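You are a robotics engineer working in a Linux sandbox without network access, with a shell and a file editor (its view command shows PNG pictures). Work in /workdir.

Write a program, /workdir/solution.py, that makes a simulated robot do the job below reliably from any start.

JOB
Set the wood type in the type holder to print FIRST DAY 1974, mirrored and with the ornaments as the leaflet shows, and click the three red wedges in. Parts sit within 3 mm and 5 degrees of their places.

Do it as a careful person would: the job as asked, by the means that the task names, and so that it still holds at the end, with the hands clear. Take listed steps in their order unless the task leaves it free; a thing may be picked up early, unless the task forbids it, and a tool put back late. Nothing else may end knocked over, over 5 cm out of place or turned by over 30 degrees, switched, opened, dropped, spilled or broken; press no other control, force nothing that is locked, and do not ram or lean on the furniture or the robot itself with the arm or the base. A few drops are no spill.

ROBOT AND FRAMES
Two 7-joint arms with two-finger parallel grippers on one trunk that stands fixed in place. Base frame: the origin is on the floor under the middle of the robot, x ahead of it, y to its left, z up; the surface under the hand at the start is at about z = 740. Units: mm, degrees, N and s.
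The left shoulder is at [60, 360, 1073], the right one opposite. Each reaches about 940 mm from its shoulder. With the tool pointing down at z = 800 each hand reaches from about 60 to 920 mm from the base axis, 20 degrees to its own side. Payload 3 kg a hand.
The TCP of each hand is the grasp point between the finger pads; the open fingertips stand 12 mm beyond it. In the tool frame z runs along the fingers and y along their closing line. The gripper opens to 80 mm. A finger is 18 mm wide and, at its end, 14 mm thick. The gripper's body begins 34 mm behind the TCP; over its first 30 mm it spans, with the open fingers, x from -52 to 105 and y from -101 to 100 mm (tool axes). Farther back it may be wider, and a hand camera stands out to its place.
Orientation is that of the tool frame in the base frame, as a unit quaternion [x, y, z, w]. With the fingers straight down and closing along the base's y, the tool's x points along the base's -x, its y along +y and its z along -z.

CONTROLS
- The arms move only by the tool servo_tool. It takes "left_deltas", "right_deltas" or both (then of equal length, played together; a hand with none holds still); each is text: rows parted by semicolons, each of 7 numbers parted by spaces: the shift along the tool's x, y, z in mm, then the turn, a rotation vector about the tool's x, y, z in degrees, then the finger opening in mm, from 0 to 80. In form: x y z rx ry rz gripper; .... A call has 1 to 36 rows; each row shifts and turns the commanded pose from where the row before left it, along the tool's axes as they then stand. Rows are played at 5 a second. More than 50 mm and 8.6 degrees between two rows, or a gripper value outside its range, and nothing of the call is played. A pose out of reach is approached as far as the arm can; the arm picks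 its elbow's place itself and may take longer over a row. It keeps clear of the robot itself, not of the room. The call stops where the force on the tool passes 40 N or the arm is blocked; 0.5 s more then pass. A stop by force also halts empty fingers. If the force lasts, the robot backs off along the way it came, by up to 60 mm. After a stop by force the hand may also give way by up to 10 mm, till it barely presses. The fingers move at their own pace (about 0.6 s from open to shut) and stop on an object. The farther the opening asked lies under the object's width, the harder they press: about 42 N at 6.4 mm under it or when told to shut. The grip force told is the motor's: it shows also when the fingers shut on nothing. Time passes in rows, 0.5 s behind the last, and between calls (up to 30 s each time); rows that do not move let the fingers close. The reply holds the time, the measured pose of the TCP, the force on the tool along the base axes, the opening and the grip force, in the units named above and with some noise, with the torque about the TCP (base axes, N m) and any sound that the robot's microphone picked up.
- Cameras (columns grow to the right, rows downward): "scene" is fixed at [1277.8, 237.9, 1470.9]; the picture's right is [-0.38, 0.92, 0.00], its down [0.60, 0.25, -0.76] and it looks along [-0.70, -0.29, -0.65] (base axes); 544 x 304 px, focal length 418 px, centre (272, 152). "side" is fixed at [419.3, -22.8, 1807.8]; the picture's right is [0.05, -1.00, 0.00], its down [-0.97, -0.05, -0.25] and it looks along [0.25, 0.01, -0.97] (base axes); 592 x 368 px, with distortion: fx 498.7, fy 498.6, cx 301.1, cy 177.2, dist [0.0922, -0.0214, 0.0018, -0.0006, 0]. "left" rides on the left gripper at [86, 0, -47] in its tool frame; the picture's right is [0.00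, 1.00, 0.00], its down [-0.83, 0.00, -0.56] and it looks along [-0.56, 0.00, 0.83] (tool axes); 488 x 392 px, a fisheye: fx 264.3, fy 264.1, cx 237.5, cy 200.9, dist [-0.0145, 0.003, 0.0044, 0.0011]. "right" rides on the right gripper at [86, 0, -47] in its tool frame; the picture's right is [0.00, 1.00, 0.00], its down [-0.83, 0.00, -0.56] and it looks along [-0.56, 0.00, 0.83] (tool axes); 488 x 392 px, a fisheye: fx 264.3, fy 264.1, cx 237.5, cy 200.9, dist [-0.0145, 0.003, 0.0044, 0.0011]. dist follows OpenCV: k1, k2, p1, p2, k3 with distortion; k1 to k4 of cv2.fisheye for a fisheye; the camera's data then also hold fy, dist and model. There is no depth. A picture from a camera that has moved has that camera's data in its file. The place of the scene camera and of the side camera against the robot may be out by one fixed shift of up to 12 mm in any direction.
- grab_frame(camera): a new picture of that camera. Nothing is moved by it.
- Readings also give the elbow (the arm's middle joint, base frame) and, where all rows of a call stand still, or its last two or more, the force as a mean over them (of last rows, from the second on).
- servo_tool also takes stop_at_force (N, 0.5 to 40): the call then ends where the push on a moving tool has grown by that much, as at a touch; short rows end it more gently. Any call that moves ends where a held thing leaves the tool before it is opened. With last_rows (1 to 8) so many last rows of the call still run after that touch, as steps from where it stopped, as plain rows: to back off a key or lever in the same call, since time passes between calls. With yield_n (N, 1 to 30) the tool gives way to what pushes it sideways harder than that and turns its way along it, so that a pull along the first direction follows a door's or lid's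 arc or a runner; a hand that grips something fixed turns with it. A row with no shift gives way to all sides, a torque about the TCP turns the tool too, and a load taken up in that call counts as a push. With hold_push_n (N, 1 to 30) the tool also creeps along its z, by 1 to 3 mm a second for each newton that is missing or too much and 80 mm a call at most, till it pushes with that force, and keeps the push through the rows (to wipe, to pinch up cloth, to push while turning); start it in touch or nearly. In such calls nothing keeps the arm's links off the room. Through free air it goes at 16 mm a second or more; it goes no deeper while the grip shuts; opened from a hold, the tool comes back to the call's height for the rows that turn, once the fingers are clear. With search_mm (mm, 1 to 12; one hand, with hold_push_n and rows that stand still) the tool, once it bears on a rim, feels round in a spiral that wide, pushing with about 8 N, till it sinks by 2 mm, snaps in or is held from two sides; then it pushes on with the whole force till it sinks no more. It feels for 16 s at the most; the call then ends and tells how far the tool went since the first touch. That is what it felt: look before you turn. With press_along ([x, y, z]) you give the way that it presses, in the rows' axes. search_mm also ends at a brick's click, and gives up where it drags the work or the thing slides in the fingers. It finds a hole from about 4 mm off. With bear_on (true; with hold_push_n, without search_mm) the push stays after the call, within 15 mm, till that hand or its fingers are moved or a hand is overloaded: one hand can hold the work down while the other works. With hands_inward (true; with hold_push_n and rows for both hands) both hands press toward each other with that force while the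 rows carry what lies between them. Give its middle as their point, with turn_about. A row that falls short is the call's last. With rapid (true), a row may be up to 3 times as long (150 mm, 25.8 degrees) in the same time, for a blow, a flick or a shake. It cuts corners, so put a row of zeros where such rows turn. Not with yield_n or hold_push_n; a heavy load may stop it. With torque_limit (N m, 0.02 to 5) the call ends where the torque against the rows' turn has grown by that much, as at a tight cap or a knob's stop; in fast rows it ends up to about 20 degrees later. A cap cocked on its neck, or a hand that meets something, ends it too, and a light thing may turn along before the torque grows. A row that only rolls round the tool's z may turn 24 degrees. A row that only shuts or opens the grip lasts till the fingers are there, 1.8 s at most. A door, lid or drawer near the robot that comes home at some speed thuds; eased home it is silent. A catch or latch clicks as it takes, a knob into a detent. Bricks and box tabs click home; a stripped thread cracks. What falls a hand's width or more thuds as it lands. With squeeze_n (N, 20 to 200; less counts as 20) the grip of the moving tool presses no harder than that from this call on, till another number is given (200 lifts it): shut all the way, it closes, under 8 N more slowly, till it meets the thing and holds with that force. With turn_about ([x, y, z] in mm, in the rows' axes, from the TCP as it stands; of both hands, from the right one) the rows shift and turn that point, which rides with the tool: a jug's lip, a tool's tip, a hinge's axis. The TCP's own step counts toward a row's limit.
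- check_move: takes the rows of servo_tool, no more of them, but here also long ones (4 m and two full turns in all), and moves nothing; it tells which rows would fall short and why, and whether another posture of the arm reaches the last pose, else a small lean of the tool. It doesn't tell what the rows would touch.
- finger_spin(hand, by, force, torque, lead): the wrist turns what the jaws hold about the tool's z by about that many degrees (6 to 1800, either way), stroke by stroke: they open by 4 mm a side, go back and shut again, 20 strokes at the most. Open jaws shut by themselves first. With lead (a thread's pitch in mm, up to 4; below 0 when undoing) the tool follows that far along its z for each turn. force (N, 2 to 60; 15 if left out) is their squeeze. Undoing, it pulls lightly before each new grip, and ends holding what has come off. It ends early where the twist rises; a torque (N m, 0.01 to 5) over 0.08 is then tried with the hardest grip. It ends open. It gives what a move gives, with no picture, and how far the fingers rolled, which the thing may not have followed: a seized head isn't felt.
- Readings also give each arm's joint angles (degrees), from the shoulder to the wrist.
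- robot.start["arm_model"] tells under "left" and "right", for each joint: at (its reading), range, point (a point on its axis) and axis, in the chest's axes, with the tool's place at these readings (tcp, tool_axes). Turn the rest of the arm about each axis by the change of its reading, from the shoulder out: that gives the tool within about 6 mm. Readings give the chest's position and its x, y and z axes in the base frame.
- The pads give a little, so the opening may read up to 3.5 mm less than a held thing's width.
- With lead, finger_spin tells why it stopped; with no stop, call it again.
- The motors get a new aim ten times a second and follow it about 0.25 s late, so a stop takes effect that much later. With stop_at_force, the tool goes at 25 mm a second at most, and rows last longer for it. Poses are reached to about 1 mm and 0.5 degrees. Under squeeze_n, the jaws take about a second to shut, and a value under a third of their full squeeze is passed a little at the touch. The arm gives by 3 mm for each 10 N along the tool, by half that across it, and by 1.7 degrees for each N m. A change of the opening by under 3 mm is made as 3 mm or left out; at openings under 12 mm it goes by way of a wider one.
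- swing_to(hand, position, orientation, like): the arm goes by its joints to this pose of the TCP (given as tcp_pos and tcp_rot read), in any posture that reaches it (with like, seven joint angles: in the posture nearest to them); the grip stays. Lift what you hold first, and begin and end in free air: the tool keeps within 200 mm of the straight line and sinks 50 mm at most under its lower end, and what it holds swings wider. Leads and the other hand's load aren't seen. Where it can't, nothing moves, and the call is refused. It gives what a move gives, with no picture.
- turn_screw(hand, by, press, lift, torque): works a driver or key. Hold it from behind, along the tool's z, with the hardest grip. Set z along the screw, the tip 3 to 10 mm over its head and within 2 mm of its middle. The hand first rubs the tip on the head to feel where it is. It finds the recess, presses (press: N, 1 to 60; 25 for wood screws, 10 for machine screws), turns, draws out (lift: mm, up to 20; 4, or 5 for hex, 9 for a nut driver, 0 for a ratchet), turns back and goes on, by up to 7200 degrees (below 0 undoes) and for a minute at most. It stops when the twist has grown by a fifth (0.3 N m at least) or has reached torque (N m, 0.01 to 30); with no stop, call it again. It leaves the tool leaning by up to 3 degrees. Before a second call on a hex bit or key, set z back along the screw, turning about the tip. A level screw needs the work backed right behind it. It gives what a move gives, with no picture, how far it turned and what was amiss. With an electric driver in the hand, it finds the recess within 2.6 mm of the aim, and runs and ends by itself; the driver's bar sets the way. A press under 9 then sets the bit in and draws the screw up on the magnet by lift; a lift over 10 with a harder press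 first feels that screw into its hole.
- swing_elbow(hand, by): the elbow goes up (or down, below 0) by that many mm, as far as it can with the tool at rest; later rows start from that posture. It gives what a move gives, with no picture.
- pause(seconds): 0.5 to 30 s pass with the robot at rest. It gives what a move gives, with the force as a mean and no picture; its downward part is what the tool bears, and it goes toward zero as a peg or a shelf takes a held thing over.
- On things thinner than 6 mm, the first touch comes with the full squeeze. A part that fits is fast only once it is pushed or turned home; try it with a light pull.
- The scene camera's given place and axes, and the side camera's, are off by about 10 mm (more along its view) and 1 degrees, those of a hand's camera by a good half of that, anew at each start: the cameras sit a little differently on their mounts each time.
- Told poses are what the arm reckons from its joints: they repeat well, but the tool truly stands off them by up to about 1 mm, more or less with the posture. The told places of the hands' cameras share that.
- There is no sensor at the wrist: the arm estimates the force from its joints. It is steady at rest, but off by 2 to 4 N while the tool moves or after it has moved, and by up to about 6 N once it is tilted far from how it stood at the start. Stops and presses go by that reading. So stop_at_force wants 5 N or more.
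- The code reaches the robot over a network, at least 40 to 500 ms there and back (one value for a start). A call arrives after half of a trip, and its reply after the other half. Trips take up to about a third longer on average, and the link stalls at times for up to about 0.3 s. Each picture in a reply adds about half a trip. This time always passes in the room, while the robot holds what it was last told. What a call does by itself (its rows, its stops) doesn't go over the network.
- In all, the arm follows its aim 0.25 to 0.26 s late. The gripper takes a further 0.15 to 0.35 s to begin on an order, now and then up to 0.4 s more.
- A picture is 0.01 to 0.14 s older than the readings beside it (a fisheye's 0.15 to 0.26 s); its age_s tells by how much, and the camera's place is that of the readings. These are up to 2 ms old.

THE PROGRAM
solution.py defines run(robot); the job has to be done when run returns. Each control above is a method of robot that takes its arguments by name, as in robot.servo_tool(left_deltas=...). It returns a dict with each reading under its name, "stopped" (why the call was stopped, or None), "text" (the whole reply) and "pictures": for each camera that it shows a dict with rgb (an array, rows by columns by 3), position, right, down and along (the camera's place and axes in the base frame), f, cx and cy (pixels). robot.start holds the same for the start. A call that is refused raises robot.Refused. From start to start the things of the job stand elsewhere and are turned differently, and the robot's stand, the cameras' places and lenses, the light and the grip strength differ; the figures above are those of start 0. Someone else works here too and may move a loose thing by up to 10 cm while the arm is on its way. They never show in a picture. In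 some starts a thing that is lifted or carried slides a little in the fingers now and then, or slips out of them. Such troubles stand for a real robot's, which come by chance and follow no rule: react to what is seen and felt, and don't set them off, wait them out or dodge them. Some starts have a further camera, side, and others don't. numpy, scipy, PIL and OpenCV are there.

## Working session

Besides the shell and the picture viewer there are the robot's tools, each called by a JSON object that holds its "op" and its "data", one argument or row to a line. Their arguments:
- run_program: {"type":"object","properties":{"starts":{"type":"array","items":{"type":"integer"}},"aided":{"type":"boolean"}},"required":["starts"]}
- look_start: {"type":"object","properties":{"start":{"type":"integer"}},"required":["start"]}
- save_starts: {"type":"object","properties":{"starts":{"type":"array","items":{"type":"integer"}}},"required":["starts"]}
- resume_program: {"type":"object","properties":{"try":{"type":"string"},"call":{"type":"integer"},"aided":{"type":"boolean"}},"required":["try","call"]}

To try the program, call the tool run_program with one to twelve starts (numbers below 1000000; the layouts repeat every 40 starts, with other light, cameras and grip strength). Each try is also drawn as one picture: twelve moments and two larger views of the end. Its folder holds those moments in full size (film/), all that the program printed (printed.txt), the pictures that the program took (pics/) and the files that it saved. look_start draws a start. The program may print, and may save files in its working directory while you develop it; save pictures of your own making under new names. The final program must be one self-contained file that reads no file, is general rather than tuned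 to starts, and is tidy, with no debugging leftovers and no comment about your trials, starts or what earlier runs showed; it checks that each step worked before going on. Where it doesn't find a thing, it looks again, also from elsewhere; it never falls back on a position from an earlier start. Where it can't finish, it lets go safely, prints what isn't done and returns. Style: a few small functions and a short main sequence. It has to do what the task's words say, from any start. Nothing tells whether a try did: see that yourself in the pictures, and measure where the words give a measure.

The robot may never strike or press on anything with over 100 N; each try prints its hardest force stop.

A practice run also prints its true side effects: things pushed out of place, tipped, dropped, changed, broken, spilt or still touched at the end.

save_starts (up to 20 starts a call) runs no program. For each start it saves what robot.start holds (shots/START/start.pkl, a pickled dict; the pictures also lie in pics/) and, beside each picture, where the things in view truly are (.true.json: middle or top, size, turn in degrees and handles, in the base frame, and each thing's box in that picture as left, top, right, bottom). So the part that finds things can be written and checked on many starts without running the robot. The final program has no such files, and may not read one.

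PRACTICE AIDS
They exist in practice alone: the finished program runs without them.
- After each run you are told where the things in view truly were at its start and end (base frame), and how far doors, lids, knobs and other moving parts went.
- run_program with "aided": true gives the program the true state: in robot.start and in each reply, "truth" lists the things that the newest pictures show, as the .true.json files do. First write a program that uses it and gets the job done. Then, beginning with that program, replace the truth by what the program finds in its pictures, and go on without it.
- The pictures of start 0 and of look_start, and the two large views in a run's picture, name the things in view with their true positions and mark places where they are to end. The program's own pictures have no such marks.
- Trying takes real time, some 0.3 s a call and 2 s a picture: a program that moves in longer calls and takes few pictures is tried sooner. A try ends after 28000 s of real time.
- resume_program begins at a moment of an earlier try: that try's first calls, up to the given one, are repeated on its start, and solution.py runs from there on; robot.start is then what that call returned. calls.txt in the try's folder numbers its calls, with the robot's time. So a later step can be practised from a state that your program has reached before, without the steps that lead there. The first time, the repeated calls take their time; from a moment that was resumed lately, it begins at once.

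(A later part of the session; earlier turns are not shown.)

{"op": "run_program", "data": {
  "starts": [42,124,129,134,135,137]
}}

```text
start 42: the program ran to its end; ended at 1067 s after 498 calls; force stops 0; side effects: none; picture: runs/032_start42/film.png
truly, at the start (base frame, mm): type holder middle [708.0, 35.0, 751.0], turned 176.0 degrees; letter f type middle [699.0, 144.0, 752.0], turned 157.0 degrees; letter i type middle [762.0, -117.0, 752.0], turned -67.0 degrees; letter r type middle [834.0, 358.0, 752.0], turned 29.0 degrees; letter s type middle [506.0, 72.0, 752.0], turned 106.0 degrees; letter t type middle [524.0, 135.0, 752.0], turned 1.0 degrees; letter d type middle [747.0, -260.0, 752.0], turned 105.0 degrees; letter a type middle [778.0, 172.0, 752.0], turned -144.0 degrees; letter y type middle [898.0, 292.0, 752.0], turned 46.0 degrees; post horn type middle [736.0, -177.0, 752.0], turned 45.0 degrees; star type middle [633.0, 376.0, 752.0], turned -47.0 degrees; figure one type middle [623.0, -146.0, 752.0], turned 47.0 degrees; figure nine type middle [526.0, 336.0, 752.0], turned -130.0 degrees; figure seven type middle [584.0, -120.0, 752.0], turned 154.0 degrees; figure four type middle [738.0, 318.0, 752.0], turned 87.0 degrees; star type middle [697.0, 225.0, 752.0], turned 30.0 degrees
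truly, at the end (base frame, mm): type holder middle [708.0, 35.0, 751.0], turned 176.0 degrees; letter f type middle [647.0, 6.0, 762.0], turned 176.0 degrees; letter i type middle [659.0, 5.0, 762.0], turned 176.0 degrees; letter r type middle [671.0, 3.0, 762.0], turned 176.0 degrees; letter s type middle [687.0, 2.0, 762.0], turned 176.0 degrees; letter t type middle [702.0, 1.0, 762.0], turned 176.0 degrees; letter d type middle [644.0, 39.0, 762.0], turned 176.0 degrees; letter a type middle [661.0, 38.0, 762.0], turned 176.0 degrees; letter y type middle [678.0, 37.0, 762.0], turned 176.0 degrees; post horn type middle [703.0, 35.0, 762.0], turned 176.0 degrees; star type middle [644.0, 73.0, 762.0], turned -4.0 degrees; figure one type middle [657.0, 72.0, 762.0], turned 176.0 degrees; figure nine type middle [670.0, 71.0, 762.0], turned 176.0 degrees; figure seven type middle [684.0, 70.0, 762.0], turned 176.0 degrees; figure four type middle [699.0, 69.0, 762.0], turned 176.0 degrees; star type middle [716.0, 67.0, 762.0], turned -4.0 degrees
While setting the T: the T has slipped out of the fingers.
While setting the Y: the part's face can't be read from there.
While setting the wedge: the wedge isn't as it was seen before.
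The type is set and the three wedges have clicked in.

start 124: the program ran to its end; ended at 629 s after 332 calls; force stops 0; side effects: none; picture: runs/032_start124/film.png
truly, at the start (base frame, mm): type holder middle [657.0, -11.0, 751.0], turned -112.0 degrees; letter f type middle [534.0, -160.0, 752.0], turned -33.0 degrees; letter i type middle [781.0, 191.0, 752.0], turned 137.0 degrees; letter r type middle [737.0, 253.0, 752.0], turned -176.0 degrees; letter s type middle [545.0, 96.0, 752.0], turned 2.0 degrees; letter t type middle [629.0, 225.0, 752.0], turned 3.0 degrees; letter d type middle [470.0, -4.0, 752.0], turned 7.0 degrees; letter a type middle [809.0, 87.0, 752.0], turned -174.0 degrees; letter y type middle [812.0, 236.0, 752.0], turned 125.0 degrees; post horn type middle [675.0, -216.0, 752.0], turned 33.0 degrees; star type middle [604.0, 359.0, 752.0], turned 90.0 degrees; figure one type middle [784.0, -49.0, 752.0], turned 30.0 degrees; figure nine type middle [819.0, 294.0, 752.0], turned 168.0 degrees; figure seven type middle [807.0, 10.0, 752.0], turned 88.0 degrees; figure four type middle [463.0, 105.0, 752.0], turned -162.0 degrees; star type middle [735.0, 181.0, 752.0], turned -152.0 degrees
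truly, at the end (base frame, mm): type holder middle [657.0, -11.0, 751.0], turned -112.0 degrees; letter f type middle [666.0, -77.0, 762.0], turned -112.0 degrees; letter i type middle [671.0, -67.0, 762.0], turned 67.0 degrees; letter r type middle [675.0, -55.0, 762.0], turned -113.0 degrees; letter s type middle [681.0, -41.0, 762.0], turned 67.0 degrees; letter t type middle [687.0, -26.0, 762.0], turned -113.0 degrees; letter d type middle [633.0, -69.0, 762.0], turned -112.0 degrees; letter a type middle [809.0, 87.0, 752.0], turned -174.0 degrees; letter y type middle [812.0, 236.0, 752.0], turned 125.0 degrees; post horn type middle [675.0, -216.0, 752.0], turned 33.0 degrees; star type middle [604.0, 359.0, 752.0], turned 90.0 degrees; figure one type middle [784.0, -49.0, 752.0], turned 30.0 degrees; figure nine type middle [819.0, 294.0, 752.0], turned 168.0 degrees; figure seven type middle [807.0, 10.0, 752.0], turned 88.0 degrees; figure four type middle [463.0, 105.0, 752.0], turned -162.0 degrees; star type middle [735.0, 181.0, 752.0], turned -152.0 degrees
While setting the A: the fingers haven't got the part.
While setting the A: the fingers haven't got the part.
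While setting the A: the fingers haven't got the part.
While setting the A: the fingers haven't got the part.
While setting the A: the fingers haven't got the part.
While setting the A: the fingers haven't got the part.
While setting the A: the fingers haven't got the part.
While setting the A: the fingers haven't got the part.
While setting the A: the fingers haven't got the part.
While setting the A: the fingers haven't got the part.
While setting the A: the fingers haven't got the part.
While setting the A: the fingers haven't got the part.
While setting the A: the fingers haven't got the part.
While setting the A: the fingers haven't got the part.
While setting the A: the fingers haven't got the part.
While setting the A: the fingers haven't got the part.
While setting the A: the fingers haven't got the part.
While setting the A: the fingers haven't got the part.
While setting the A: the fingers haven't got the part.
While setting the A: the fingers haven't got the part.
Not done: setting the A has failed. Still to be set: ['A', 'Y', 'horn', 'star', '1', '9', '7', '4', 'star', 'waves', 'wedge', 'wedge', 'wedge']

start 129: the program ran to its end; ended at 834 s after 478 calls; force stops 1, the hardest at 40 N; side effects: none; picture: runs/032_start129/film.png
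truly, at the start (base frame, mm): type holder middle [676.0, -19.0, 751.0], turned -93.0 degrees; letter f type middle [525.0, -327.0, 752.0], turned 116.0 degrees; letter i type middle [580.0, 59.0, 752.0], turned 143.0 degrees; letter r type middle [709.0, 257.0, 752.0], turned -141.0 degrees; letter s type middle [660.0, -270.0, 752.0], turned 83.0 degrees; letter t type middle [668.0, 174.0, 752.0], turned 176.0 degrees; letter d type middle [536.0, -85.0, 752.0], turned -35.0 degrees; letter a type middle [517.0, -138.0, 752.0], turned -124.0 degrees; letter y type middle [626.0, 163.0, 752.0], turned 146.0 degrees; post horn type middle [752.0, -274.0, 752.0], turned 8.0 degrees; star type middle [498.0, 162.0, 752.0], turned -106.0 degrees; figure one type middle [570.0, -127.0, 752.0], turned 159.0 degrees; figure nine type middle [650.0, 362.0, 752.0], turned -50.0 degrees; figure seven type middle [851.0, 261.0, 752.0], turned 5.0 degrees; figure four type middle [505.0, 197.0, 752.0], turned 89.0 degrees; star type middle [731.0, 151.0, 752.0], turned -115.0 degrees
truly, at the end (base frame, mm): type holder middle [676.0, -19.0, 751.0], turned -93.0 degrees; letter f type middle [707.0, -78.0, 762.0], turned -93.0 degrees; letter i type middle [708.0, -67.0, 762.0], turned 87.0 degrees; letter r type middle [709.0, -54.0, 762.0], turned -93.0 degrees; letter s type middle [709.0, -39.0, 762.0], turned 87.0 degrees; letter t type middle [710.0, -24.0, 762.0], turned -93.0 degrees; letter d type middle [674.0, -82.0, 762.0], turned -93.0 degrees; letter a type middle [674.0, -66.0, 762.0], turned -93.0 degrees; letter y type middle [675.0, -49.0, 762.0], turned -93.0 degrees; post horn type middle [676.0, -24.0, 762.0], turned -92.0 degrees; star type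 middle [639.0, -83.0, 762.0], turned -93.0 degrees; figure one type middle [641.0, -69.0, 762.0], turned -93.0 degrees; figure nine type middle [641.0, -57.0, 762.0], turned -94.0 degrees; figure seven type middle [641.0, -42.0, 762.0], turned -94.0 degrees; figure four type middle [643.0, -28.0, 762.0], turned -94.0 degrees; star type middle [643.0, -11.0, 762.0], turned -93.0 degrees
The type is set and the three wedges have clicked in.

start 134: the program ran to its end; ended at 938 s after 509 calls; force stops 0; side effects: none; picture: runs/032_start134/film.png
truly, at the start (base frame, mm): type holder middle [673.0, -8.0, 751.0], turned -92.0 degrees; letter f type middle [776.0, 213.0, 752.0], turned -92.0 degrees; letter i type middle [584.0, -100.0, 752.0], turned -95.0 degrees; letter r type middle [718.0, 310.0, 752.0], turned 113.0 degrees; letter s type middle [757.0, 128.0, 752.0], turned 20.0 degrees; letter t type middle [658.0, 141.0, 752.0], turned 176.0 degrees; letter d type middle [710.0, -148.0, 752.0], turned -34.0 degrees; letter a type middle [555.0, 109.0, 752.0], turned -28.0 degrees; letter y type middle [541.0, 172.0, 752.0], turned 35.0 degrees; post horn type middle [409.0, -221.0, 752.0], turned 4.0 degrees; star type middle [694.0, 370.0, 752.0], turned 118.0 degrees; figure one type middle [848.0, -307.0, 752.0], turned -117.0 degrees; figure nine type middle [789.0, 297.0, 752.0], turned 31.0 degrees; figure seven type middle [723.0, 237.0, 752.0], turned 106.0 degrees; figure four type middle [619.0, 166.0, 752.0], turned 141.0 degrees; star type middle [622.0, 121.0, 752.0], turned -101.0 degrees
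truly, at the end (base frame, mm): type holder middle [673.0, -8.0, 751.0], turned -92.0 degrees; letter f type middle [705.0, -67.0, 762.0], turned -92.0 degrees; letter i type middle [705.0, -55.0, 762.0], turned -92.0 degrees; letter r type middle [706.0, -43.0, 762.0], turned -92.0 degrees; letter s type middle [706.0, -28.0, 762.0], turned -92.0 degrees; letter t type middle [707.0, -13.0, 762.0], turned -92.0 degrees; letter d type middle [672.0, -72.0, 762.0], turned -92.0 degrees; letter a type middle [672.0, -55.0, 762.0], turned -92.0 degrees; letter y type middle [673.0, -38.0, 762.0], turned -92.0 degrees; post horn type middle [673.0, -13.0, 762.0], turned -92.0 degrees; star type middle [638.0, -74.0, 762.0], turned 88.0 degrees; figure one type middle [638.0, -60.0, 762.0], turned -92.0 degrees; figure nine type middle [639.0, -47.0, 762.0], turned -92.0 degrees; figure seven type middle [639.0, -33.0, 762.0], turned -92.0 degrees; figure four type middle [639.0, -18.0, 762.0], turned -92.0 degrees; star type middle [640.0, -1.0, 762.0], turned -91.0 degrees
While setting the I: the I has slipped out of the fingers.
The type is set and the three wedges have clicked in.

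start 135: the program ran to its end; ended at 870 s after 489 calls; force stops 0; side effects: none; picture: runs/032_start135/film.png
truly, at the start (base frame, mm): type holder middle [723.0, 175.0, 751.0], turned -121.0 degrees; letter f type middle [544.0, -124.0, 752.0], turned -54.0 degrees; letter i type middle [828.0, 472.0, 752.0], turned -118.0 degrees; letter r type middle [610.0, 497.0, 752.0], turned 3.0 degrees; letter s type middle [596.0, 133.0, 752.0], turned 65.0 degrees; letter t type middle [621.0, 386.0, 752.0], turned 161.0 degrees; letter d type middle [851.0, -159.0, 752.0], turned -56.0 degrees; letter a type middle [535.0, 99.0, 752.0], turned -25.0 degrees; letter y type middle [587.0, 342.0, 752.0], turned 169.0 degrees; post horn type middle [481.0, 208.0, 752.0], turned 171.0 degrees; star type middle [513.0, 389.0, 752.0], turned 62.0 degrees; figure one type middle [617.0, -195.0, 752.0], turned -57.0 degrees; figure nine type middle [710.0, 533.0, 752.0], turned 53.0 degrees; figure seven type middle [810.0, 308.0, 752.0], turned -115.0 degrees; figure four type middle [767.0, 407.0, 752.0], turned -20.0 degrees; star type middle [568.0, 295.0, 752.0], turned -98.0 degrees
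truly, at the end (base frame, mm): type holder middle [722.0, 175.0, 751.0], turned -120.0 degrees; letter f type middle [722.0, 108.0, 762.0], turned -120.0 degrees; letter i type middle [728.0, 117.0, 762.0], turned 60.0 degrees; letter r type middle [735.0, 128.0, 762.0], turned -120.0 degrees; letter s type middle [742.0, 141.0, 762.0], turned 60.0 degrees; letter t type middle [750.0, 154.0, 762.0], turned -120.0 degrees; letter d type middle [691.0, 119.0, 762.0], turned -120.0 degrees; letter a type middle [699.0, 134.0, 762.0], turned -120.0 degrees; letter y type middle [707.0, 148.0, 762.0], turned -120.0 degrees; post horn type middle [719.0, 170.0, 762.0], turned -120.0 degrees; star type middle [697.0, 196.0, 762.0], turned 59.0 degrees; figure one type middle [667.0, 146.0, 762.0], turned -120.0 degrees; figure nine type middle [674.0, 157.0, 762.0], turned -120.0 degrees; figure seven type middle [681.0, 169.0, 762.0], turned -120.0 degrees; figure four type middle [688.0, 182.0, 762.0], turned -120.0 degrees; star type middle [660.0, 134.0, 762.0], turned -120.0 degrees
While setting the 7: the part's face can't be read from there.
While setting the waves: the waves isn't as it was seen before.
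The type is set and the three wedges have clicked in.

start 137: the program ran to its end; ended at 1857 s after 624 calls; force stops 0; side effects: none; picture: runs/032_start137/film.png
truly, at the start (base frame, mm): type holder middle [730.0, 98.0, 751.0], turned -88.0 degrees; letter f type middle [610.0, 119.0, 752.0], turned 129.0 degrees; letter i type middle [843.0, -87.0, 752.0], turned 107.0 degrees; letter r type middle [546.0, 296.0, 752.0], turned -121.0 degrees; letter s type middle [639.0, -218.0, 752.0], turned 26.0 degrees; letter t type middle [591.0, 15.0, 752.0], turned 65.0 degrees; letter d type middle [634.0, 205.0, 752.0], turned -170.0 degrees; letter a type middle [575.0, -23.0, 752.0], turned 71.0 degrees; letter y type middle [874.0, 386.0, 752.0], turned -55.0 degrees; post horn type middle [547.0, -270.0, 752.0], turned -71.0 degrees; star type middle [588.0, 479.0, 752.0], turned 58.0 degrees; figure one type middle [685.0, -25.0, 752.0], turned -94.0 degrees; figure nine type middle [618.0, 400.0, 752.0], turned 113.0 degrees; figure seven type middle [838.0, 243.0, 752.0], turned 14.0 degrees; figure four type middle [791.0, 315.0, 752.0], turned 135.0 degrees; star type middle [673.0, 270.0, 752.0], turned -64.0 degrees
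truly, at the end (base frame, mm): type holder middle [731.0, 98.0, 751.0], turned -87.0 degrees; letter f type middle [767.0, 41.0, 762.0], turned -87.0 degrees; letter i type middle [766.0, 53.0, 762.0], turned 92.0 degrees; letter r type middle [766.0, 67.0, 762.0], turned -87.0 degrees; letter s type middle [765.0, 82.0, 762.0], turned 93.0 degrees; letter t type middle [764.0, 100.0, 762.0], turned -87.0 degrees; letter d type middle [734.0, 35.0, 762.0], turned -88.0 degrees; letter a type middle [732.0, 52.0, 762.0], turned -87.0 degrees; letter y type middle [732.0, 69.0, 762.0], turned -86.0 degrees; post horn type middle [724.0, 113.0, 772.0], turned -32.0 degrees; star type middle [588.0, 479.0, 752.0], turned 58.0 degrees; figure one type middle [685.0, -25.0, 752.0], turned -94.0 degrees; figure nine type middle [618.0, 400.0, 752.0], turned 113.0 degrees; figure seven type middle [838.0, 243.0, 752.0], turned 14.0 degrees; figure four type middle [791.0, 315.0, 752.0], turned 135.0 degrees; star type middle [673.0, 270.0, 752.0], turned -64.0 degrees
While setting the horn: stopped in row 3 (left hand): the held thing left the tool; the commanded pose is now the measured one.
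While setting the horn: the horn has slipped out of the fingers.
Not done: a horn can't be found. Still to be set: ['horn', 'star', '1', '9', '7', '4', 'star', 'waves', 'wedge', 'wedge', 'wedge']
```

```bash
cd /workdir/runs/032_start124; grep -n "approach A" debug.txt | head -3; n=$(grep -n "approach A" debug.txt | head -1 | cut -d: -f1); sed -n "$((n-2)),$((n+24))p" debug.txt | cut -c1-230
```

```text
297: 499 approach A left Grip(heading=270, pitch=23, roll=0, depth=5, ahead=-3, aside=0.0)
307: 513 approach A left Grip(heading=270, pitch=23, roll=0, depth=5, ahead=-3, aside=0.0)
316: 521 approach A left Grip(heading=270, pitch=23, roll=0, depth=5, ahead=-3, aside=0.0)
 494 examined A [782.69 760.28 748.6 ] yaw -12.7 up 0.00 misfit 0.23
 498 note A [782.69 760.28 748.6 ] yaw -12.7 up 0.00 misfit 0.23
 499 approach A left Grip(heading=270, pitch=23, roll=0, depth=5, ahead=-3, aside=0.0)
 504 elbow [361.0, 471.0, 1133.9] [347.1, 497.0, 1148.9]
 506   move l [755.83 766.36 810.  ] hd -13 err [-0.23  0.84 -0.2 ] w 28.6 F [ 0.6 -0.6 -0.5] t 406.10  
 507 view 51 left elbow [301.1, 565.0, 1153.1]
 508 note A [777.37 761.89 748.6 ] yaw -14.3 up 0.00 misfit 0.22
 509   move l [764.62 765.14 776.13] hd -14 err [-0.32 -0.54  0.17] w 28.6 F [ 0.2 -1.2 -0.9] t 408.80  
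 510   move l [769.68 763.23 763.21] hd -14 err [-0.38 -0.03 -0.41] w 28.6 F [ 0.3 -0.7  0. ] t 410.40 {'stop_at_force': 8} 
 511   move l [769.3 763.2 762.8] hd -14 err [-0.2  0.4  0.8] w 0.0 F [-1.1  0.8  1.2] t 412.80  
 511 SETBACK the fingers haven't got the part
 512   move l [749.88 768.48 810.  ] hd -14 err [ 0.72 -0.98 -1.1 ] w 0.0 F [ 0.7  0.9 -1.8] t 414.60  
 513 approach A left Grip(heading=270, pitch=23, roll=0, depth=5, ahead=-3, aside=0.0)
 514   move l [750.69 768.7  810.  ] hd -14 err [-0.49  0.2   0.5 ] w 30.0 F [ 0.4  0.6 -1.7] t 416.90  
 515 view 52 left elbow [297.0, 568.0, 1156.9]
 515 note A [775.1  762.62 748.6 ] yaw -11.3 up 0.00 misfit 0.18
 517   move l [762.2  765.21 776.13] hd -11 err [ 0.3   0.29 -0.53] w 30.0 F [ 0.3 -0.2 -0.1] t 419.60  
 517   move l [767.64 764.47 763.25] hd -12 err [0.06 0.13 0.75] w 30.0 F [ 0.3 -0.3  0.6] t 421.20 {'stop_at_force': 8} 
 519   move l [767.7 764.6 764. ] hd -12 err [-0.2  0.  -0.4] w 0.0 F [ 0.5 -0.8  0.8] t 423.40  
 519 SETBACK the fingers haven't got the part
 520   move l [748.45 768.44 810.  ] hd -12 err [-0.05  0.16 -0.2 ] w 0.0 F [ 0.7 -1.4  1.2] t 425.20  
 521 approach A left Grip(heading=270, pitch=23, roll=0, depth=5, ahead=-3, aside=0.0)
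 523   move l [748.11 768.03 810.  ] hd -11 err [ 0.29  0.47 -0.3 ] w 30.0 F [ 0.5 -1.1  1. ] t 427.90  
 524 view 53 left elbow [298.0, 564.9, 1161.9]
 524 note A [774.11 762.2  748.6 ] yaw -10.9 up 0.00 misfit 0.19
 526   move l [761.19 764.69 776.13] hd -11 err [ 0.11 -0.79  0.47] w 30.0 F [ 0.4  0.  -0.4] t 430.50  
 527   move l [766.8  762.84 763.41] hd -11 err [-0.2  -0.44 -0.41] w 30.0 F [0.2 0.3 1. ] t 432.10 {'stop_at_force': 8} 
```

```bash
cd /workdir/runs/032_start137; n=$(grep -n "approach horn" debug.txt | head -1 | cut -d: -f1); sed -n "$((n-2)),$((n+75))p" debug.txt | cut -c1-260
```

```text
 671 holder [729.98  96.78 762.17] yaw -87.54 tilt [-0.15 -0.09] share 0.99
 671 seat Y [-0.34  0.28 -0.  ] yaw 0.50 misfit 0.11
 671 approach horn left Grip(heading=0, pitch=0, roll=0.0, depth=4.9, ahead=0.0, aside=0.0)
 675   move l [ 547.43 -270.    810.  ] hd -71 err [-0.53  0.4  -1.4 ] w 29.8 F [-1.1  0.5 -0.1] t 567.40  
 677 view 60 left elbow [251.0, 97.1, 1101.9]
 678 note horn [ 545.96 -270.95  750.2 ] yaw -71.2 up 1.00 misfit 0.09
 682   move l [ 545.96 -270.95  781.4 ] hd -71 err [0.64 0.25 0.8 ] w 29.8 F [ 0.  -0.3  0.6] t 571.80  
 683   move l [ 546.6 -270.7  767.5] hd -71 err [-0.4  0.2  0.2] w 29.8 F [ 0.  -0.4  1.4] t 573.50 {'stop_at_force': 8} 
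 684   move l [ 546.2 -270.5  767.7] hd -71 err [ 0.  -0.2 -0.1] w 19.5 F [-0.1 -0.5  1.8] t 575.40  
 686   move l [ 546.22 -270.82  810.  ] hd -71 err [ 0.08  0.42 -1.4 ] w 19.5 F [ 0.2 -1.1  0.4] t 576.90  
 686 aim 0.55 drop 5.77
 691   move l [732.18  46.15 810.  ] hd -88 err [ 0.12 -0.05 -0.3 ] w 19.5 F [-0.2  0.9 -1.4] t 581.00  
 692 view 61 left elbow [326.1, 213.0, 1193.0]
 692 holder [730.25  97.07 762.17] yaw -87.49 tilt [-0.04 -0.11] share 0.99
 692 hold horn change [-0.15  0.15 -0.  ] [-0. -0. -0.] misfit 0.07
 692 hold horn change [-0.12  0.13  0.18] [-0.    0.71 -0.  ] misfit 0.07
 692 aim 0.55 drop 5.75
 695   move l [730.14  96.71 804.87] hd -87 err [0.06 0.29 0.63] w 19.5 F [-0.2 -0.1  0.3] t 584.10  
 699   move l [730.2   97.   783.62] hd -87 err [-0.1  -0.3  -0.02] w 19.5 F [-0.2 -0.6  2.6] t 587.40 {'stop_at_force': 5} 
 701   move l [730.52  87.07 783.59] hd -87 err [-0.22  9.23  0.01] w 19.5 F [ 0.1 -0.5  1.5] t 588.80 {'stop_at_force': 5} ["stopped in row 2 (left hand): the force on the tool changed by as much as was asked; the commanded pose now lies on the row's line, as
 701 closed at -3.73 holder z 762.17
 703   move l [730.23  98.   783.6 ] hd -87 err [-0.23 -0.3  -0.1 ] w 19.5 F [ 0.2 -1.4  3.1] t 590.10  
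 703 free 1.41
 704   move l [730.   97.7 783.5] hd -87 err [-0.5  0.   0.1] w 23.2 F [-3.8 -0.9  3.9] t 591.60  
 706   move l [729.5  97.7 810. ] hd -88 err [ 0.6  1.2 -0.3] w 23.6 F [-0.4 -0.3  0.4] t 592.90  
 707   move l [732.34  46.62 810.  ] hd -87 err [ 0.06 -1.22 -0.5 ] w 23.6 F [ 0.5 -0.4  1.1] t 594.80  
 708 view 62 left elbow [328.0, 215.0, 1192.0]
 708 holder [730.03  96.87 762.03] yaw -87.48 tilt [-0.07 -0.1 ] share 0.99
 708 seat horn [-5.32 -0.06 -0.01] yaw 0.44 misfit 0.10
 711   move l [757.68  87.4  830.  ] hd -21 err [-0.28 -0.3  -0.1 ] w 80.0 F [-1.7 -1.9  0.6] t 599.50  
 713 view 63 left elbow [324.0, 208.1, 1190.1]
 715   move l [714.5   72.82 830.  ] hd -121 err [0.2  1.38 0.  ] w 80.0 F [0.2 1.3 0.4] t 604.00  
 717 view 64 left elbow [319.7, 242.0, 1231.0]
 721   move l [745.44 123.64 830.  ] hd 59 err [-0.54 -0.84 -0.2 ] w 80.0 F [-1.5  0.3  0. ] t 610.50  
 722 view 65 left elbow [306.0, 187.8, 1202.0]
 737 examined horn [729.65  97.32 760.2 ] yaw -87.2 up 1.00 misfit 0.15
 742 note horn [729.65  97.32 760.2 ] yaw -87.2 up 1.00 misfit 0.15
 796 approach horn left Grip(heading=35.32135505103037, pitch=-0.0851653610368075, roll=-0.0036410318111496087, depth=4.875680781578542, ahead=-1.690476380525387, aside=-0.2873021126521944)
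 813   move l [728.42  98.42 810.  ] hd -52 err [0.28 0.28 0.4 ] w 45.6 F [-0.6  0.5  0.4] t 645.60  
 814 view 66 left elbow [318.0, 217.9, 1214.3]
 814 note horn [729.33  97.94 760.2 ] yaw -86.6 up 1.00 misfit 0.12
 815   move l [728.07  99.05 791.4 ] hd -51 err [0.03 0.05 0.1 ] w 45.6 F [1.3 0.7 1.5] t 648.70  
 816   move l [728.09  99.12 777.52] hd -51 err [-0.49 -0.32 -0.52] w 45.6 F [0.4 0.  1.5] t 650.40 {'stop_at_force': 8} 
 818   move l [727.6  98.8 777. ] hd -51 err [0.6 0.2 1.1] w 31.6 F [0.1 1.  3.8] t 652.50  
 819   move l [728.14  99.03 810.  ] hd -52 err [-0.24 -0.43 -1.1 ] w 22.9 F [-1.7 -1.1  0.6] t 653.90  ['stopped in row 3 (left hand): the held thing left the tool; the commanded pose is now the measured one']
 819 SETBACK stopped in row 3 (left hand): the held thing left the tool; the commanded pose is now the measured one
 821   move l [709.98 104.73 910.  ] hd -21 err [ 0.02 -0.03 -0.6 ] w 80.0 F [ 0.1  0.5 -0.2] t 658.70  
 822 view 67 left elbow [277.9, 223.0, 1274.1]
 824   move l [739.39 114.6  910.  ] hd -121 err [ 0.61 -0.1  -0.8 ] w 80.0 F [-1.7  0.1  0.4] t 663.20  
 826 view 68 left elbow [309.9, 262.0, 1258.1]
 826 holder [729.59  97.04 762.03] yaw -87.48 tilt [-0.02  0.07] share 0.92
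 829   move l [753.82  97.47 830.  ] hd -21 err [-0.52  0.33  0.2 ] w 80.0 F [ 0.   0.2 -0.2] t 668.40  
 830 view 69 left elbow [322.9, 212.0, 1197.9]
 831   move l [710.8   82.43 830.  ] hd -121 err [ 0.1  -0.33 -0.2 ] w 80.0 F [ 0.6 -0.4  2. ] t 672.90  
 832 view 70 left elbow [317.1, 243.0, 1238.0]
 835   move l [741.2  133.57 830.  ] hd 59 err [-0.   -0.07  0.2 ] w 80.0 F [-0.3 -0.4 -0.6] t 679.40  
 837 view 71 left elbow [304.1, 190.0, 1208.1]
 857 examined horn [727.32  99.54 760.3 ] yaw -87.9 up 0.00 misfit 0.25
 861 note horn [729.87  99.25 763.42] yaw -87.5 up -0.58 misfit 0.16
 917 approach horn left Grip(heading=37.649017350396065, pitch=2.224518233200957, roll=3.719893201703411, depth=11.925369870431917, ahead=-3.6576064104935115, aside=9.192815629736812)
 932   move l [731.24 107.44 810.  ] hd -50 err [ 0.06 -0.44 -0.3 ] w 69.1 F [-0.9 -0.2 -0.1] t 714.50  
 933 view 72 left elbow [311.9, 215.1, 1222.1]
 933 note horn [729.79  98.26 763.42] yaw -88.9 up -0.58 misfit 0.07
 935   move l [732.21 106.53 798.88] hd -51 err [0.49 0.77 0.22] w 69.1 F [-0.7 -0.3  0.4] t 717.40  
 936   move l [732.21 106.53 798.88] hd -51 err [-0.31  0.27  0.22] w 69.1 F [-0.6 -0.7 -0.2] t 719.40  
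 937   move l [733.48 107.02 778.  ] hd -51 err [-0.68 -0.62  0.5 ] w 69.1 F [-0.5 -0.8 -0.5] t 721.50 {'stop_at_force': 8} 
 939   move l [732.8 106.4 778.5] hd -51 err [-2.1 -1.7 -1.7] w 35.3 F [-6.6 -3.  -0.3] t 724.00  
 941   move l [728.35 104.43 810.  ] hd -52 err [ 2.95  2.07 -5.1 ] w 4.0 F [-0.5 -1.7  0.9] t 725.60  ['stopped in row 3 (left hand): the held thing left the tool; the commanded pose is now the measured one']
 941 SETBACK the horn has slipped out of the fingers
 942   move l [730.92 106.34 810.  ] hd -51 err [0.48 0.26 0.4 ] w 0.0 F [ 0.  -1.3  0.2] t 728.80  
 943   move l [715.56 110.86 910.  ] hd -21 err [-0.46  0.04 -0.3 ] w 80.0 F [-0.6  0.2 -0.7] t 730.90  
 944 view 73 left elbow [281.0, 224.9, 1272.0]
 947   move l [744.87 121.06 910.  ] hd -121 err [ 0.73 -0.56 -0.4 ] w 80.0 F [-1.7 -1.3 -0.7] t 735.40  
 948 view 74 left elbow [313.0, 263.1, 1254.9]
 948 holder [729.89  97.14 762.03] yaw -87.46 tilt [0.   0.07] share 0.87
 952   move l [745.95 109.81 830.  ] hd -20 err [-0.35 -0.21  0.5 ] w 80.0 F [-1.8 -0.8  1.9] t 740.80  
 953 view 75 left elbow [318.1, 215.1, 1211.0]
 956   move l [703.11  94.25 830.  ] hd -120 err [ 0.09  0.05 -0.2 ] w 80.0 F [-0.1  0.6  0.4] t 745.40  
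```

```bash
cd /workdir/runs/032_start129; grep -n -i "40 N\|passed\|overload" debug.txt | cut -c1-400; grep -n "stop_at_force': \(25\|32\|38\)" debug.txt | cut -c1-420
```

```text
116: 240 note F [ 524.43 -326.47  750.2 ] yaw 116.8 up 1.00 misfit 0.08
533: 755   move r [641.1 -41.5 783.3] hd 87 err [-0.1 -0.1  0. ] w 23.5 F [-0.6  0.4  0.5] t 614.00  ['stops so far: 1, the hardest at 40 N', 'stopped in row 3 (right hand): the force on the tool passed its limit at 40 N (the readings are from after the stop); the commanded pose is now the measured one']
534: 756   move r [641.  -41.6 810. ] hd 87 err [-0.6 -0.5  0.2] w 23.5 F [ 0.4 -0.9  0.2] t 615.50  ['stops so far: 1, the hardest at 40 N']
535: 757   move r [644.08   3.98 810.  ] hd 87 err [-0.18  0.32 -0.4 ] w 23.5 F [-0.2 -1.4  0.9] t 616.90  ['stops so far: 1, the hardest at 40 N']
540: 760   move r [ 350. -500.  980.] hd -0 err [ 1.  -0.3 -1.6] w 23.5 F [0.  0.  0.8] t 621.00  ['stops so far: 1, the hardest at 40 N']
541: 762   move l [504.37 196.9  810.  ] hd 89 err [-0.97 -0.1  -0.4 ] w 29.5 F [ 0.3  0.5 -0.5] t 624.50  ['stops so far: 1, the hardest at 40 N']
544: 767   move l [505.26 196.83 781.4 ] hd 89 err [-0.16  0.17  0.  ] w 29.5 F [ 0.8 -0.8 -0.7] t 628.00  ['stops so far: 1, the hardest at 40 N']
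545: 767   move l [505.1 197.  767.5] hd 89 err [-0.1  0.2 -0.3] w 29.5 F [ 0.  -0.6  1.6] t 629.40 {'stop_at_force': 8} ['stops so far: 1, the hardest at 40 N']
546: 769   move l [505.  197.2 767.2] hd 89 err [0.  0.1 0. ] w 19.8 F [ 0.3 -0.5  1.5] t 631.20  ['stops so far: 1, the hardest at 40 N']
547: 770   move l [505.06 197.   810.  ] hd 89 err [-0.26  0.    0.7 ] w 19.8 F [-1.  -0.4 -2.1] t 632.40  ['stops so far: 1, the hardest at 40 N']
549: 774   move l [639.81 -72.42 810.  ] hd -93 err [1.09 0.72 0.7 ] w 19.6 F [ 1.7 -0.5  0.2] t 638.00  ['stops so far: 1, the hardest at 40 N']
555: 777   move l [643.15 -23.58 804.12] hd -93 err [ 0.25 -0.12 -0.02] w 19.6 F [1.5 0.3 0.5] t 640.30  ['stops so far: 1, the hardest at 40 N']
556: 780   move l [643.4  -23.7  783.32] hd -93 err [-0.2   0.1  -0.22] w 19.6 F [ 1.2 -0.8 -0.7] t 643.20 {'stop_at_force': 5} ['stops so far: 1, the hardest at 40 N']
557: 783   move l [642.7  -32.87 783.1 ] hd -93 err [0.   4.17 0.1 ] w 19.6 F [ 0.2  1.8 -1.3] t 646.00 {'stop_at_force': 5} ['stops so far: 1, the hardest at 40 N', "stopped in row 11 (left hand): the force on the tool changed by as much as was asked; the commanded pose now lies on the row's line, as far along as the tool got"]
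559: 784   move l [642.79 -27.   783.2 ] hd -93 err [ 0.21 -0.5   0.1 ] w 19.6 F [-0.3 -0.2 -1.1] t 647.00  ['stops so far: 1, the hardest at 40 N']
561: 786   move l [643.  -27.5 783.3] hd -93 err [-0.5  0.   1.1] w 23.1 F [-3.8  0.9  2.1] t 648.10  ['stops so far: 1, the hardest at 40 N']
562: 787   move l [642.5 -27.5 810. ] hd -93 err [ 0.9  0.7 -0.5] w 23.5 F [ 0.2 -0.9 -2.2] t 649.10  ['stops so far: 1, the hardest at 40 N']
563: 788   move l [640.44 -73.31 810.  ] hd -93 err [-0.64 -0.49 -0.5 ] w 23.5 F [ 1.2  0.8 -1.3] t 650.70  ['stops so far: 1, the hardest at 40 N']
568: 791   move l [730.71 151.25 810.  ] hd -115 err [ 1.19  0.05 -0.8 ] w 29.7 F [-0.6  0.2 -1.8] t 653.90  ['stops so far: 1, the hardest at 40 N']
571: 798   move l [730.79 151.26 781.4 ] hd -116 err [-0.49 -0.16  0.  ] w 29.7 F [-0.1  0.6  1.2] t 657.80  ['stops so far: 1, the hardest at 40 N']
572: 799   move l [730.3 151.1 767.5] hd -116 err [ 0.3 -0.4  0. ] w 29.7 F [-0.2  0.   0.3] t 659.20 {'stop_at_force': 8} ['stops so far: 1, the hardest at 40 N']
573: 800   move l [730.6 150.7 767.5] hd -116 err [ 0.  -0.1  0. ] w 19.8 F [-0.1  0.4  0.4] t 661.20  ['stops so far: 1, the hardest at 40 N']
574: 801   move l [730.72 150.57 810.  ] hd -116 err [0.18 0.33 0.2 ] w 19.8 F [ 0.9  0.1 -1.6] t 662.30  ['stops so far: 1, the hardest at 40 N']
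576: 804   move l [641.13 -56.19 810.  ] hd -93 err [ 0.07  0.49 -0.2 ] w 19.8 F [-1.  -0.7 -1.2] t 665.00  ['stops so far: 1, the hardest at 40 N']
582: 808   move l [643.76  -6.73 804.15] hd -93 err [-0.26 -0.87  0.35] w 19.6 F [ 0.8 -0.6 -0.1] t 667.40  ['stops so far: 1, the hardest at 40 N']
583: 809   move l [643.76  -6.73 804.15] hd -93 err [0.04 0.63 0.35] w 19.6 F [ 1.   1.1 -0.3] t 669.00  ['stops so far: 1, the hardest at 40 N']
584: 811   move l [643.8   -6.1  783.04] hd -93 err [ 0.   -0.4   5.16] w 19.6 F [-0.4  0.9  0.2] t 671.60 {'stop_at_force': 5} ['stops so far: 1, the hardest at 40 N', "stopped in row 10 (left hand): the force on the tool changed by as much as was asked; the commanded pose now lies on the row's line, as far along as the tool got"]
586: 824   move l [643.8  -6.5 788.2] hd -93 err [-1.   0.3 -6.4] w 19.6 F [-1.6  0.9 -0.7] t 682.80 {'hold_push_n': 6, 'search_mm': 3} ['the left tool went since the first touch: [-0.8, 0.4, -0.7]', 'stops so far: 1, the hardest at 40 N', 'stopped in row 2 (left hand): it sank and bears again, or is held from two sides; the commanded pose is now the measured one']
587: 826   move l [642.8   -6.2  783.04] hd -93 err [-0.1  -0.1  -0.04] w 19.6 F [-0.7  0.4 -1.7] t 683.70 {'stop_at_force': 5} ['stops so far: 1, the hardest at 40 N']
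588: 829   move l [642.2  -15.96 783.  ] hd -93 err [ 0.4   3.96 -0.4 ] w 19.6 F [-0.6  2.3 -0.6] t 687.20 {'stop_at_force': 5} ['stops so far: 1, the hardest at 40 N', "stopped in row 14 (left hand): the force on the tool changed by as much as was asked; the commanded pose now lies on the row's line, as far along as the tool got"]
590: 830   move l [642.69 -10.3  782.6 ] hd -93 err [ 0.01 -1.1  -0.2 ] w 19.6 F [-1.1 -0.3 -1.5] t 688.10  ['stops so far: 1, the hardest at 40 N']
591: 831   move l [642.76 -10.31 782.4 ] hd -93 err [-0.16  0.11 -0.1 ] w 19.6 F [-2.  -0.5 -1.7] t 689.10  ['stops so far: 1, the hardest at 40 N']
593: 833   move l [642.6 -10.2 782.3] hd -93 err [0.3 0.7 0.3] w 23.5 F [-0.5  0.2 -1.2] t 690.30  ['stops so far: 1, the hardest at 40 N']
594: 833   move l [642.9  -9.5 810. ] hd -93 err [ 0.  -0.4  0.2] w 23.5 F [ 0.6 -0.3 -0.4] t 691.20  ['stops so far: 1, the hardest at 40 N']
595: 834   move l [641.17 -56.46 810.  ] hd -93 err [-0.57 -0.24 -0.4 ] w 23.5 F [-0.3  0.3 -0.5] t 692.70  ['stops so far: 1, the hardest at 40 N']
600: 838   move l [350. 500. 980.] hd 0 err [ 1.3  0.8 -1.1] w 23.5 F [ 0.1 -0.7  0. ] t 697.00  ['stops so far: 1, the hardest at 40 N']
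601: 840   move r [769.65 -98.9  810.  ] hd 1 err [-0.65 -0.   -1.  ] w 59.4 F [ 0.3 -0.6  0.6] t 700.90  ['stops so far: 1, the hardest at 40 N']
604: 847   move r [770.81 -98.18 781.4 ] hd 1 err [-0.11  0.08 -0.2 ] w 59.4 F [ 0.8 -0.1  0.1] t 705.00  ['stops so far: 1, the hardest at 40 N']
605: 847   move r [770.7 -98.1 767.5] hd 1 err [0.  0.1 0.8] w 59.4 F [-0.3 -0.3  0.6] t 706.30 {'stop_at_force': 8} ['stops so far: 1, the hardest at 40 N']
606: 849   move r [770.7 -98.  768.3] hd 1 err [0.  0.1 0. ] w 49.1 F [-0.1 -0.4  0.7] t 708.10  ['stops so far: 1, the hardest at 40 N']
607: 850   move r [770.62 -98.07 810.  ] hd 1 err [ 0.28 -0.23 -0.5 ] w 49.1 F [ 0.3 -1.2 -0.5] t 709.30  ['stops so far: 1, the hardest at 40 N']
609: 853   move r [682.22  88.69 810.  ] hd 87 err [ 0.38  0.31 -0.6 ] w 49.1 F [ 1.7 -0.9  1. ] t 712.80  ['stops so far: 1, the hardest at 40 N']
615: 856   move r [679.87  42.88 805.56] hd 87 err [0.33 0.22 0.24] w 49.1 F [0.8 0.6 0.8] t 715.00  ['stops so far: 1, the hardest at 40 N']
616: 859   move r [680.2   43.1  783.71] hd 87 err [-0.5   0.    0.89] w 49.1 F [ 0.7 -1.5  1.2] t 718.20 {'stop_at_force': 5} ['stops so far: 1, the hardest at 40 N']
617: 860   move r [679.7  43.1 784.6] hd 87 err [0.  0.  0.1] w 53.0 F [ 0.6 -1.5  1.3] t 719.40  ['stops so far: 1, the hardest at 40 N']
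618: 861   move r [679.7  43.1 810. ] hd 87 err [ 0.3 -0.1 -0.4] w 53.0 F [ 0.5 -0.4 -0.8] t 720.30  ['stops so far: 1, the hardest at 40 N']
619: 862   move r [681.93  88.83 810.  ] hd 87 err [-0.63 -0.63  0.  ] w 53.0 F [ 0.  -1.2  0.2] t 722.00  ['stops so far: 1, the hardest at 40 N']
624: 865   move r [530.48  52.09 810.  ] hd 38 err [0.12 0.31 0.6 ] w 29.9 F [-0.4 -0.1 -0.4] t 724.70  ['stops so far: 1, the hardest at 40 N']
627: 868   move r [529.63  50.73 781.4 ] hd 39 err [0.17 0.57 0.  ] w 29.9 F [ 0.5 -0.5  0.4] t 727.30  ['stops so far: 1, the hardest at 40 N']
628: 869   move r [529.8  51.3 767.5] hd 39 err [0.2 0.2 0.1] w 29.9 F [ 0.3 -0.3  1.4] t 728.60 {'stop_at_force': 8} ['stops so far: 1, the hardest at 40 N']
629: 870   move r [530.   51.5 767.6] hd 39 err [0.1 0.  0.1] w 19.6 F [ 0.2 -0.3  1.4] t 730.60  ['stops so far: 1, the hardest at 40 N']
630: 871   move r [530.34  51.58 810.  ] hd 39 err [-0.94 -0.88  0.  ] w 19.6 F [ 0.4 -0.1 -1.9] t 731.80  ['stops so far: 1, the hardest at 40 N']
632: 874   move r [712.44  37.5  810.  ] hd 87 err [ 0.26 -0.5   0.5 ] w 19.6 F [-0.4  0.5 -0.1] t 734.20  ['stops so far: 1, the hardest at 40 N']
638: 877   move r [710.39  -7.55 804.95] hd 87 err [0.31 0.55 0.25] w 19.6 F [ 1.  -0.2  0.1] t 736.20  ['stops so far: 1, the hardest at 40 N']
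639: 879   move r [710.7   -7.   783.75] hd 87 err [ 0.3  -0.4   0.65] w 19.6 F [ 0.6 -1.5  2.6] t 739.20 {'stop_at_force': 5} ['stops so far: 1, the hardest at 40 N']
640: 880   move r [711.   -7.4 784.4] hd 87 err [ 0.   0.  -0.1] w 23.5 F [ 0.4 -0.1  2. ] t 740.40  ['stops so far: 1, the hardest at 40 N']
641: 881   move r [711.   -7.4 810. ] hd 87 err [-0.5  0.  -0.8] w 23.5 F [-0.1 -0.1 -1. ] t 741.30  ['stops so far: 1, the hardest at 40 N']
642: 882   move r [712.91  38.08 810.  ] hd 87 err [-0.51  0.32  0.5 ] w 23.5 F [ 0.1 -1.4  0. ] t 742.90  ['stops so far: 1, the hardest at 40 N']
646: 885   move r [712.4  38.4 810.5] hd 87 err [ 0.  -0.2  0.1] w 0.0 F [ 0.  -1.5  0. ] t 745.10  ['stops so far: 1, the hardest at 40 N']
647: 886   move r [710.59  -3.6  810.  ] hd 87 err [ 1.01  0.   -0.9 ] w 0.0 F [ 0.1 -0.8  0.2] t 746.30  ['stops so far: 1, the hardest at 40 N']
648: 887   move r [710.59  -3.6  793.16] hd 87 err [0.11 0.2  0.64] w 0.0 F [-0.1 -0.4 -0.1] t 747.90  ['stops so far: 1, the hardest at 40 N']
649: 893   move r [710.7   -3.4  770.66] hd 87 err [ 0.1   0.4  12.84] w 0.0 F [-0.1 -0.4  2. ] t 753.50 {'stop_at_force': 25} ['heard: snap', 'stops so far: 1, the hardest at 40 N', "stopped in row 25 (right hand): the force on the tool changed by as much as was asked; the commanded pose now lies on the row's line, as far along as the tool got"]
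650: 894   move r [710.59  -3.6  810.  ] hd 87 err [ 0.01 -0.3  -1.3 ] w 0.0 F [-0.1 -0.9 -0.6] t 754.40  ['stops so far: 1, the hardest at 40 N']
652: 895   move r [ 721.39 -169.64  810.  ] hd 113 err [ 0.81 -0.06  1.  ] w 29.9 F [-0.9 -0.6  1.3] t 756.50  ['stops so far: 1, the hardest at 40 N']
655: 899   move r [ 722.06 -169.5   781.4 ] hd 111 err [-0.06  0.1   0.1 ] w 29.9 F [0. 0. 0.] t 758.90  ['stops so far: 1, the hardest at 40 N']
656: 900   move r [ 722.  -169.4  767.5] hd 112 err [-0.2  0.1 -0.6] w 29.9 F [ 0.1 -0.5  1.2] t 760.30 {'stop_at_force': 8} ['stops so far: 1, the hardest at 40 N']
657: 902   move r [ 721.8 -169.3  766.9] hd 112 err [0.  0.  0.1] w 19.8 F [-0.1 -0.1  1.1] t 762.10  ['stops so far: 1, the hardest at 40 N']
658: 903   move r [ 721.73 -169.25  810.  ] hd 112 err [ 0.17 -0.25  0.1 ] w 19.8 F [ 0.6  0.7 -0.5] t 763.30  ['stops so far: 1, the hardest at 40 N']
660: 906   move r [679.92  46.28 810.  ] hd 87 err [ 1.28  0.62 -0.2 ] w 19.6 F [-0.3 -0.3 -0.4] t 765.90  ['stops so far: 1, the hardest at 40 N']
666: 910   move r [677.27   1.28 803.89] hd 87 err [ 0.13 -0.58  0.91] w 19.6 F [1.2 0.4 0.3] t 767.80  ['stops so far: 1, the hardest at 40 N']
667: 911   move r [677.27   1.28 803.89] hd 87 err [0.53 0.32 0.21] w 19.6 F [ 0.3 -0.1 -0.2] t 769.40  ['stops so far: 1, the hardest at 40 N']
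668: 913   move r [677.27   1.28 803.89] hd 87 err [-0.67  0.22  0.11] w 19.6 F [ 1.  -0.6  0.5] t 770.90  ['stops so far: 1, the hardest at 40 N']
669: 914   move r [677.27   1.28 803.89] hd 87 err [-0.17  0.22 -0.69] w 19.6 F [1.4 0.5 0.2] t 772.50  ['stops so far: 1, the hardest at 40 N']
670: 917   move r [677.1   1.5 783.4] hd 87 err [ 0.3 -0.5  0.3] w 19.6 F [-0.2 -0.6  1.3] t 775.30 {'stop_at_force': 5} ['stops so far: 1, the hardest at 40 N']
671: 918   move r [677.4   1.  783.7] hd 87 err [0.1 0.  0. ] w 23.5 F [-0.1 -0.6  1.3] t 776.50  ['stops so far: 1, the hardest at 40 N']
672: 918   move r [677.5   1.  810. ] hd 87 err [-0.8  0.1 -0.5] w 23.5 F [ 1.2 -1.3 -1.4] t 777.40  ['stops so far: 1, the hardest at 40 N']
673: 920   move r [679.72  46.91 810.  ] hd 87 err [0.18 0.29 0.  ] w 23.5 F [ 1.3 -1.2  0.1] t 779.10  ['stops so far: 1, the hardest at 40 N']
677: 922   move r [679.9  47.2 810. ] hd 87 err [ 0.  -0.1  0. ] w 0.0 F [ 1.3 -1.2  0. ] t 781.20  ['stops so far: 1, the hardest at 40 N']
678: 923   move r [677.2    5.53 810.  ] hd 87 err [-0.2   0.17  0.  ] w 0.0 F [ 0.5 -1.3 -1.9] t 782.40  ['stops so far: 1, the hardest at 40 N']
679: 924   move r [677.2    5.53 793.12] hd 87 err [ 0.1   0.27 -0.22] w 0.0 F [ 0.7 -0.6  0.4] t 784.00  ['stops so far: 1, the hardest at 40 N']
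680: 928   move r [677.3    5.8  770.62] hd 87 err [-0.1  -0.3  12.68] w 0.0 F [ 0.3 -0.5  1.5] t 789.10 {'stop_at_force': 25} ['heard: snap', 'stops so far: 1, the hardest at 40 N', "stopped in row 23 (right hand): the force on the tool changed by as much as was asked; the commanded pose now lies on the row's line, as far along as the tool got"]
681: 929   move r [677.2    5.53 810.  ] hd 87 err [ 0.3  -0.03  0.  ] w 0.0 F [-0.1 -0.6  0. ] t 790.10  ['stops so far: 1, the hardest at 40 N']
683: 931   move r [ 782.7  -352.03  810.  ] hd 113 err [ 0.5   0.23 -1.6 ] w 29.9 F [ 0.4 -0.2 -0.9] t 793.00  ['stops so far: 1, the hardest at 40 N']
686: 934   move r [ 783.98 -352.39  781.4 ] hd 113 err [ 0.52 -0.31  0.6 ] w 29.9 F [ 0.6 -0.3 -0.3] t 795.40  ['stops so far: 1, the hardest at 40 N']
687: 935   move r [ 784.5 -352.7  767.5] hd 113 err [ 0.2  0.3 -0.2] w 29.9 F [-0.1 -0.2  0.4] t 796.80 {'stop_at_force': 8} ['stops so far: 1, the hardest at 40 N']
688: 936   move r [ 784.7 -352.4  767.3] hd 113 err [0. 0. 0.] w 19.6 F [ 0.  -0.2  0.2] t 798.70  ['stops so far: 1, the hardest at 40 N']
689: 937   move r [ 784.56 -352.31  810.  ] hd 113 err [-0.76 -0.59 -0.4 ] w 19.6 F [ 0.5 -1.  -0.3] t 799.90  ['stops so far: 1, the hardest at 40 N']
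691: 941   move r [646.26  51.3  810.  ] hd 87 err [-1.86 -0.4   1.5 ] w 19.6 F [ 0.  -0.4  0.3] t 804.10  ['stops so far: 1, the hardest at 40 N']
697: 944   move r [643.7    5.01 804.67] hd 87 err [0.4  0.09 0.23] w 19.6 F [ 0.  -0.9  0.3] t 806.10  ['stops so far: 1, the hardest at 40 N']
698: 947   move r [644.1    5.1  783.77] hd 87 err [ 0.1  -0.3  -0.07] w 19.6 F [-0.3 -0.9  1.2] t 809.10 {'stop_at_force': 5} ['stops so far: 1, the hardest at 40 N']
699: 948   move r [644.2   4.8 783.7] hd 87 err [0.1 0.  0. ] w 23.5 F [-0.3 -1.   1.2] t 810.20  ['stops so far: 1, the hardest at 40 N']
700: 949   move r [644.3   4.8 810. ] hd 87 err [-0.3  0.4 -0.4] w 23.5 F [ 0.3 -0.9 -0.8] t 811.20  ['stops so far: 1, the hardest at 40 N']
701: 950   move r [646.1   50.39 810.  ] hd 87 err [ 0.2  -0.39  0.2 ] w 23.5 F [ 0.  -1.3  0. ] t 812.80  ['stops so far: 1, the hardest at 40 N']
705: 952   move r [646.3  50.  810.2] hd 87 err [-0.1  0.1  0.1] w 0.0 F [ 0.  -1.2 -0.2] t 815.10  ['stops so far: 1, the hardest at 40 N']
706: 953   move r [643.75   9.71 810.  ] hd 87 err [ 0.65 -0.31  0.  ] w 0.0 F [ 1.1 -0.9  0.6] t 816.20  ['stops so far: 1, the hardest at 40 N']
707: 955   move r [643.75   9.71 792.87] hd 87 err [-0.45  0.19  0.03] w 0.0 F [1.  0.2 0.4] t 817.80  ['stops so far: 1, the hardest at 40 N']
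708: 960   move r [643.3    9.9  770.37] hd 87 err [ 0.4   0.3  13.13] w 0.0 F [ 1.1 -1.2 -0.1] t 822.50 {'stop_at_force': 25} ['heard: snap', 'stops so far: 1, the hardest at 40 N', "stopped in row 21 (right hand): the force on the tool changed by as much as was asked; the commanded pose now lies on the row's line, as far along as the tool got"]
709: 961   move r [643.75   9.71 810.  ] hd 87 err [-0.05 -0.01  0.5 ] w 0.0 F [ 0.  -0.8 -0.6] t 823.50  ['stops so far: 1, the hardest at 40 N']
710: 962   move r [679.83 -16.83 870.  ] hd 29 err [-0.23  0.53 -0.9 ] w 79.9 F [ 0.1 -1.1 -0.1] t 826.10  ['stops so far: 1, the hardest at 40 N']
712: 966   move r [672.69 -15.44 870.  ] hd 129 err [ 0.41 -0.36  0.3 ] w 79.9 F [ 0.4 -0.5 -0.7] t 829.80  ['stops so far: 1, the hardest at 40 N']
716: 970   move r [ 350. -500.  980.] hd -0 err [0.8 0.1 1.1] w 79.9 F [ 1.  0. -1.] t 834.20  ['stops so far: 1, the hardest at 40 N']
649: 893   move r [710.7   -3.4  770.66] hd 87 err [ 0.1   0.4  12.84] w 0.0 F [-0.1 -0.4  2. ] t 753.50 {'stop_at_force': 25} ['heard: snap', 'stops so far: 1, the hardest at 40 N', "stopped in row 25 (right hand): the force on the tool changed by as much as was asked; the commanded pose now lies on the row's line, as far along as the tool got"]
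680: 928   move r [677.3    5.8  770.62] hd 87 err [-0.1  -0.3  12.68] w 0.0 F [ 0.3 -0.5  1.5] t 789.10 {'stop_at_force': 25} ['heard: snap', 'stops so far: 1, the hardest at 40 N', "stopped in row 23 (right hand): the force on the tool changed by as much as was asked; the commanded pose now lies on the row's line, as far along as the tool got"]
708: 960   move r [643.3    9.9  770.37] hd 87 err [ 0.4   0.3  13.13] w 0.0 F [ 1.1 -1.2 -0.1] t 822.50 {'stop_at_force': 25} ['heard: snap', 'stops so far: 1, the hardest at 40 N', "stopped in row 21 (right hand): the force on the tool changed by as much as was asked; the commanded pose now lies on the row's line, as far along as the tool got"]
```

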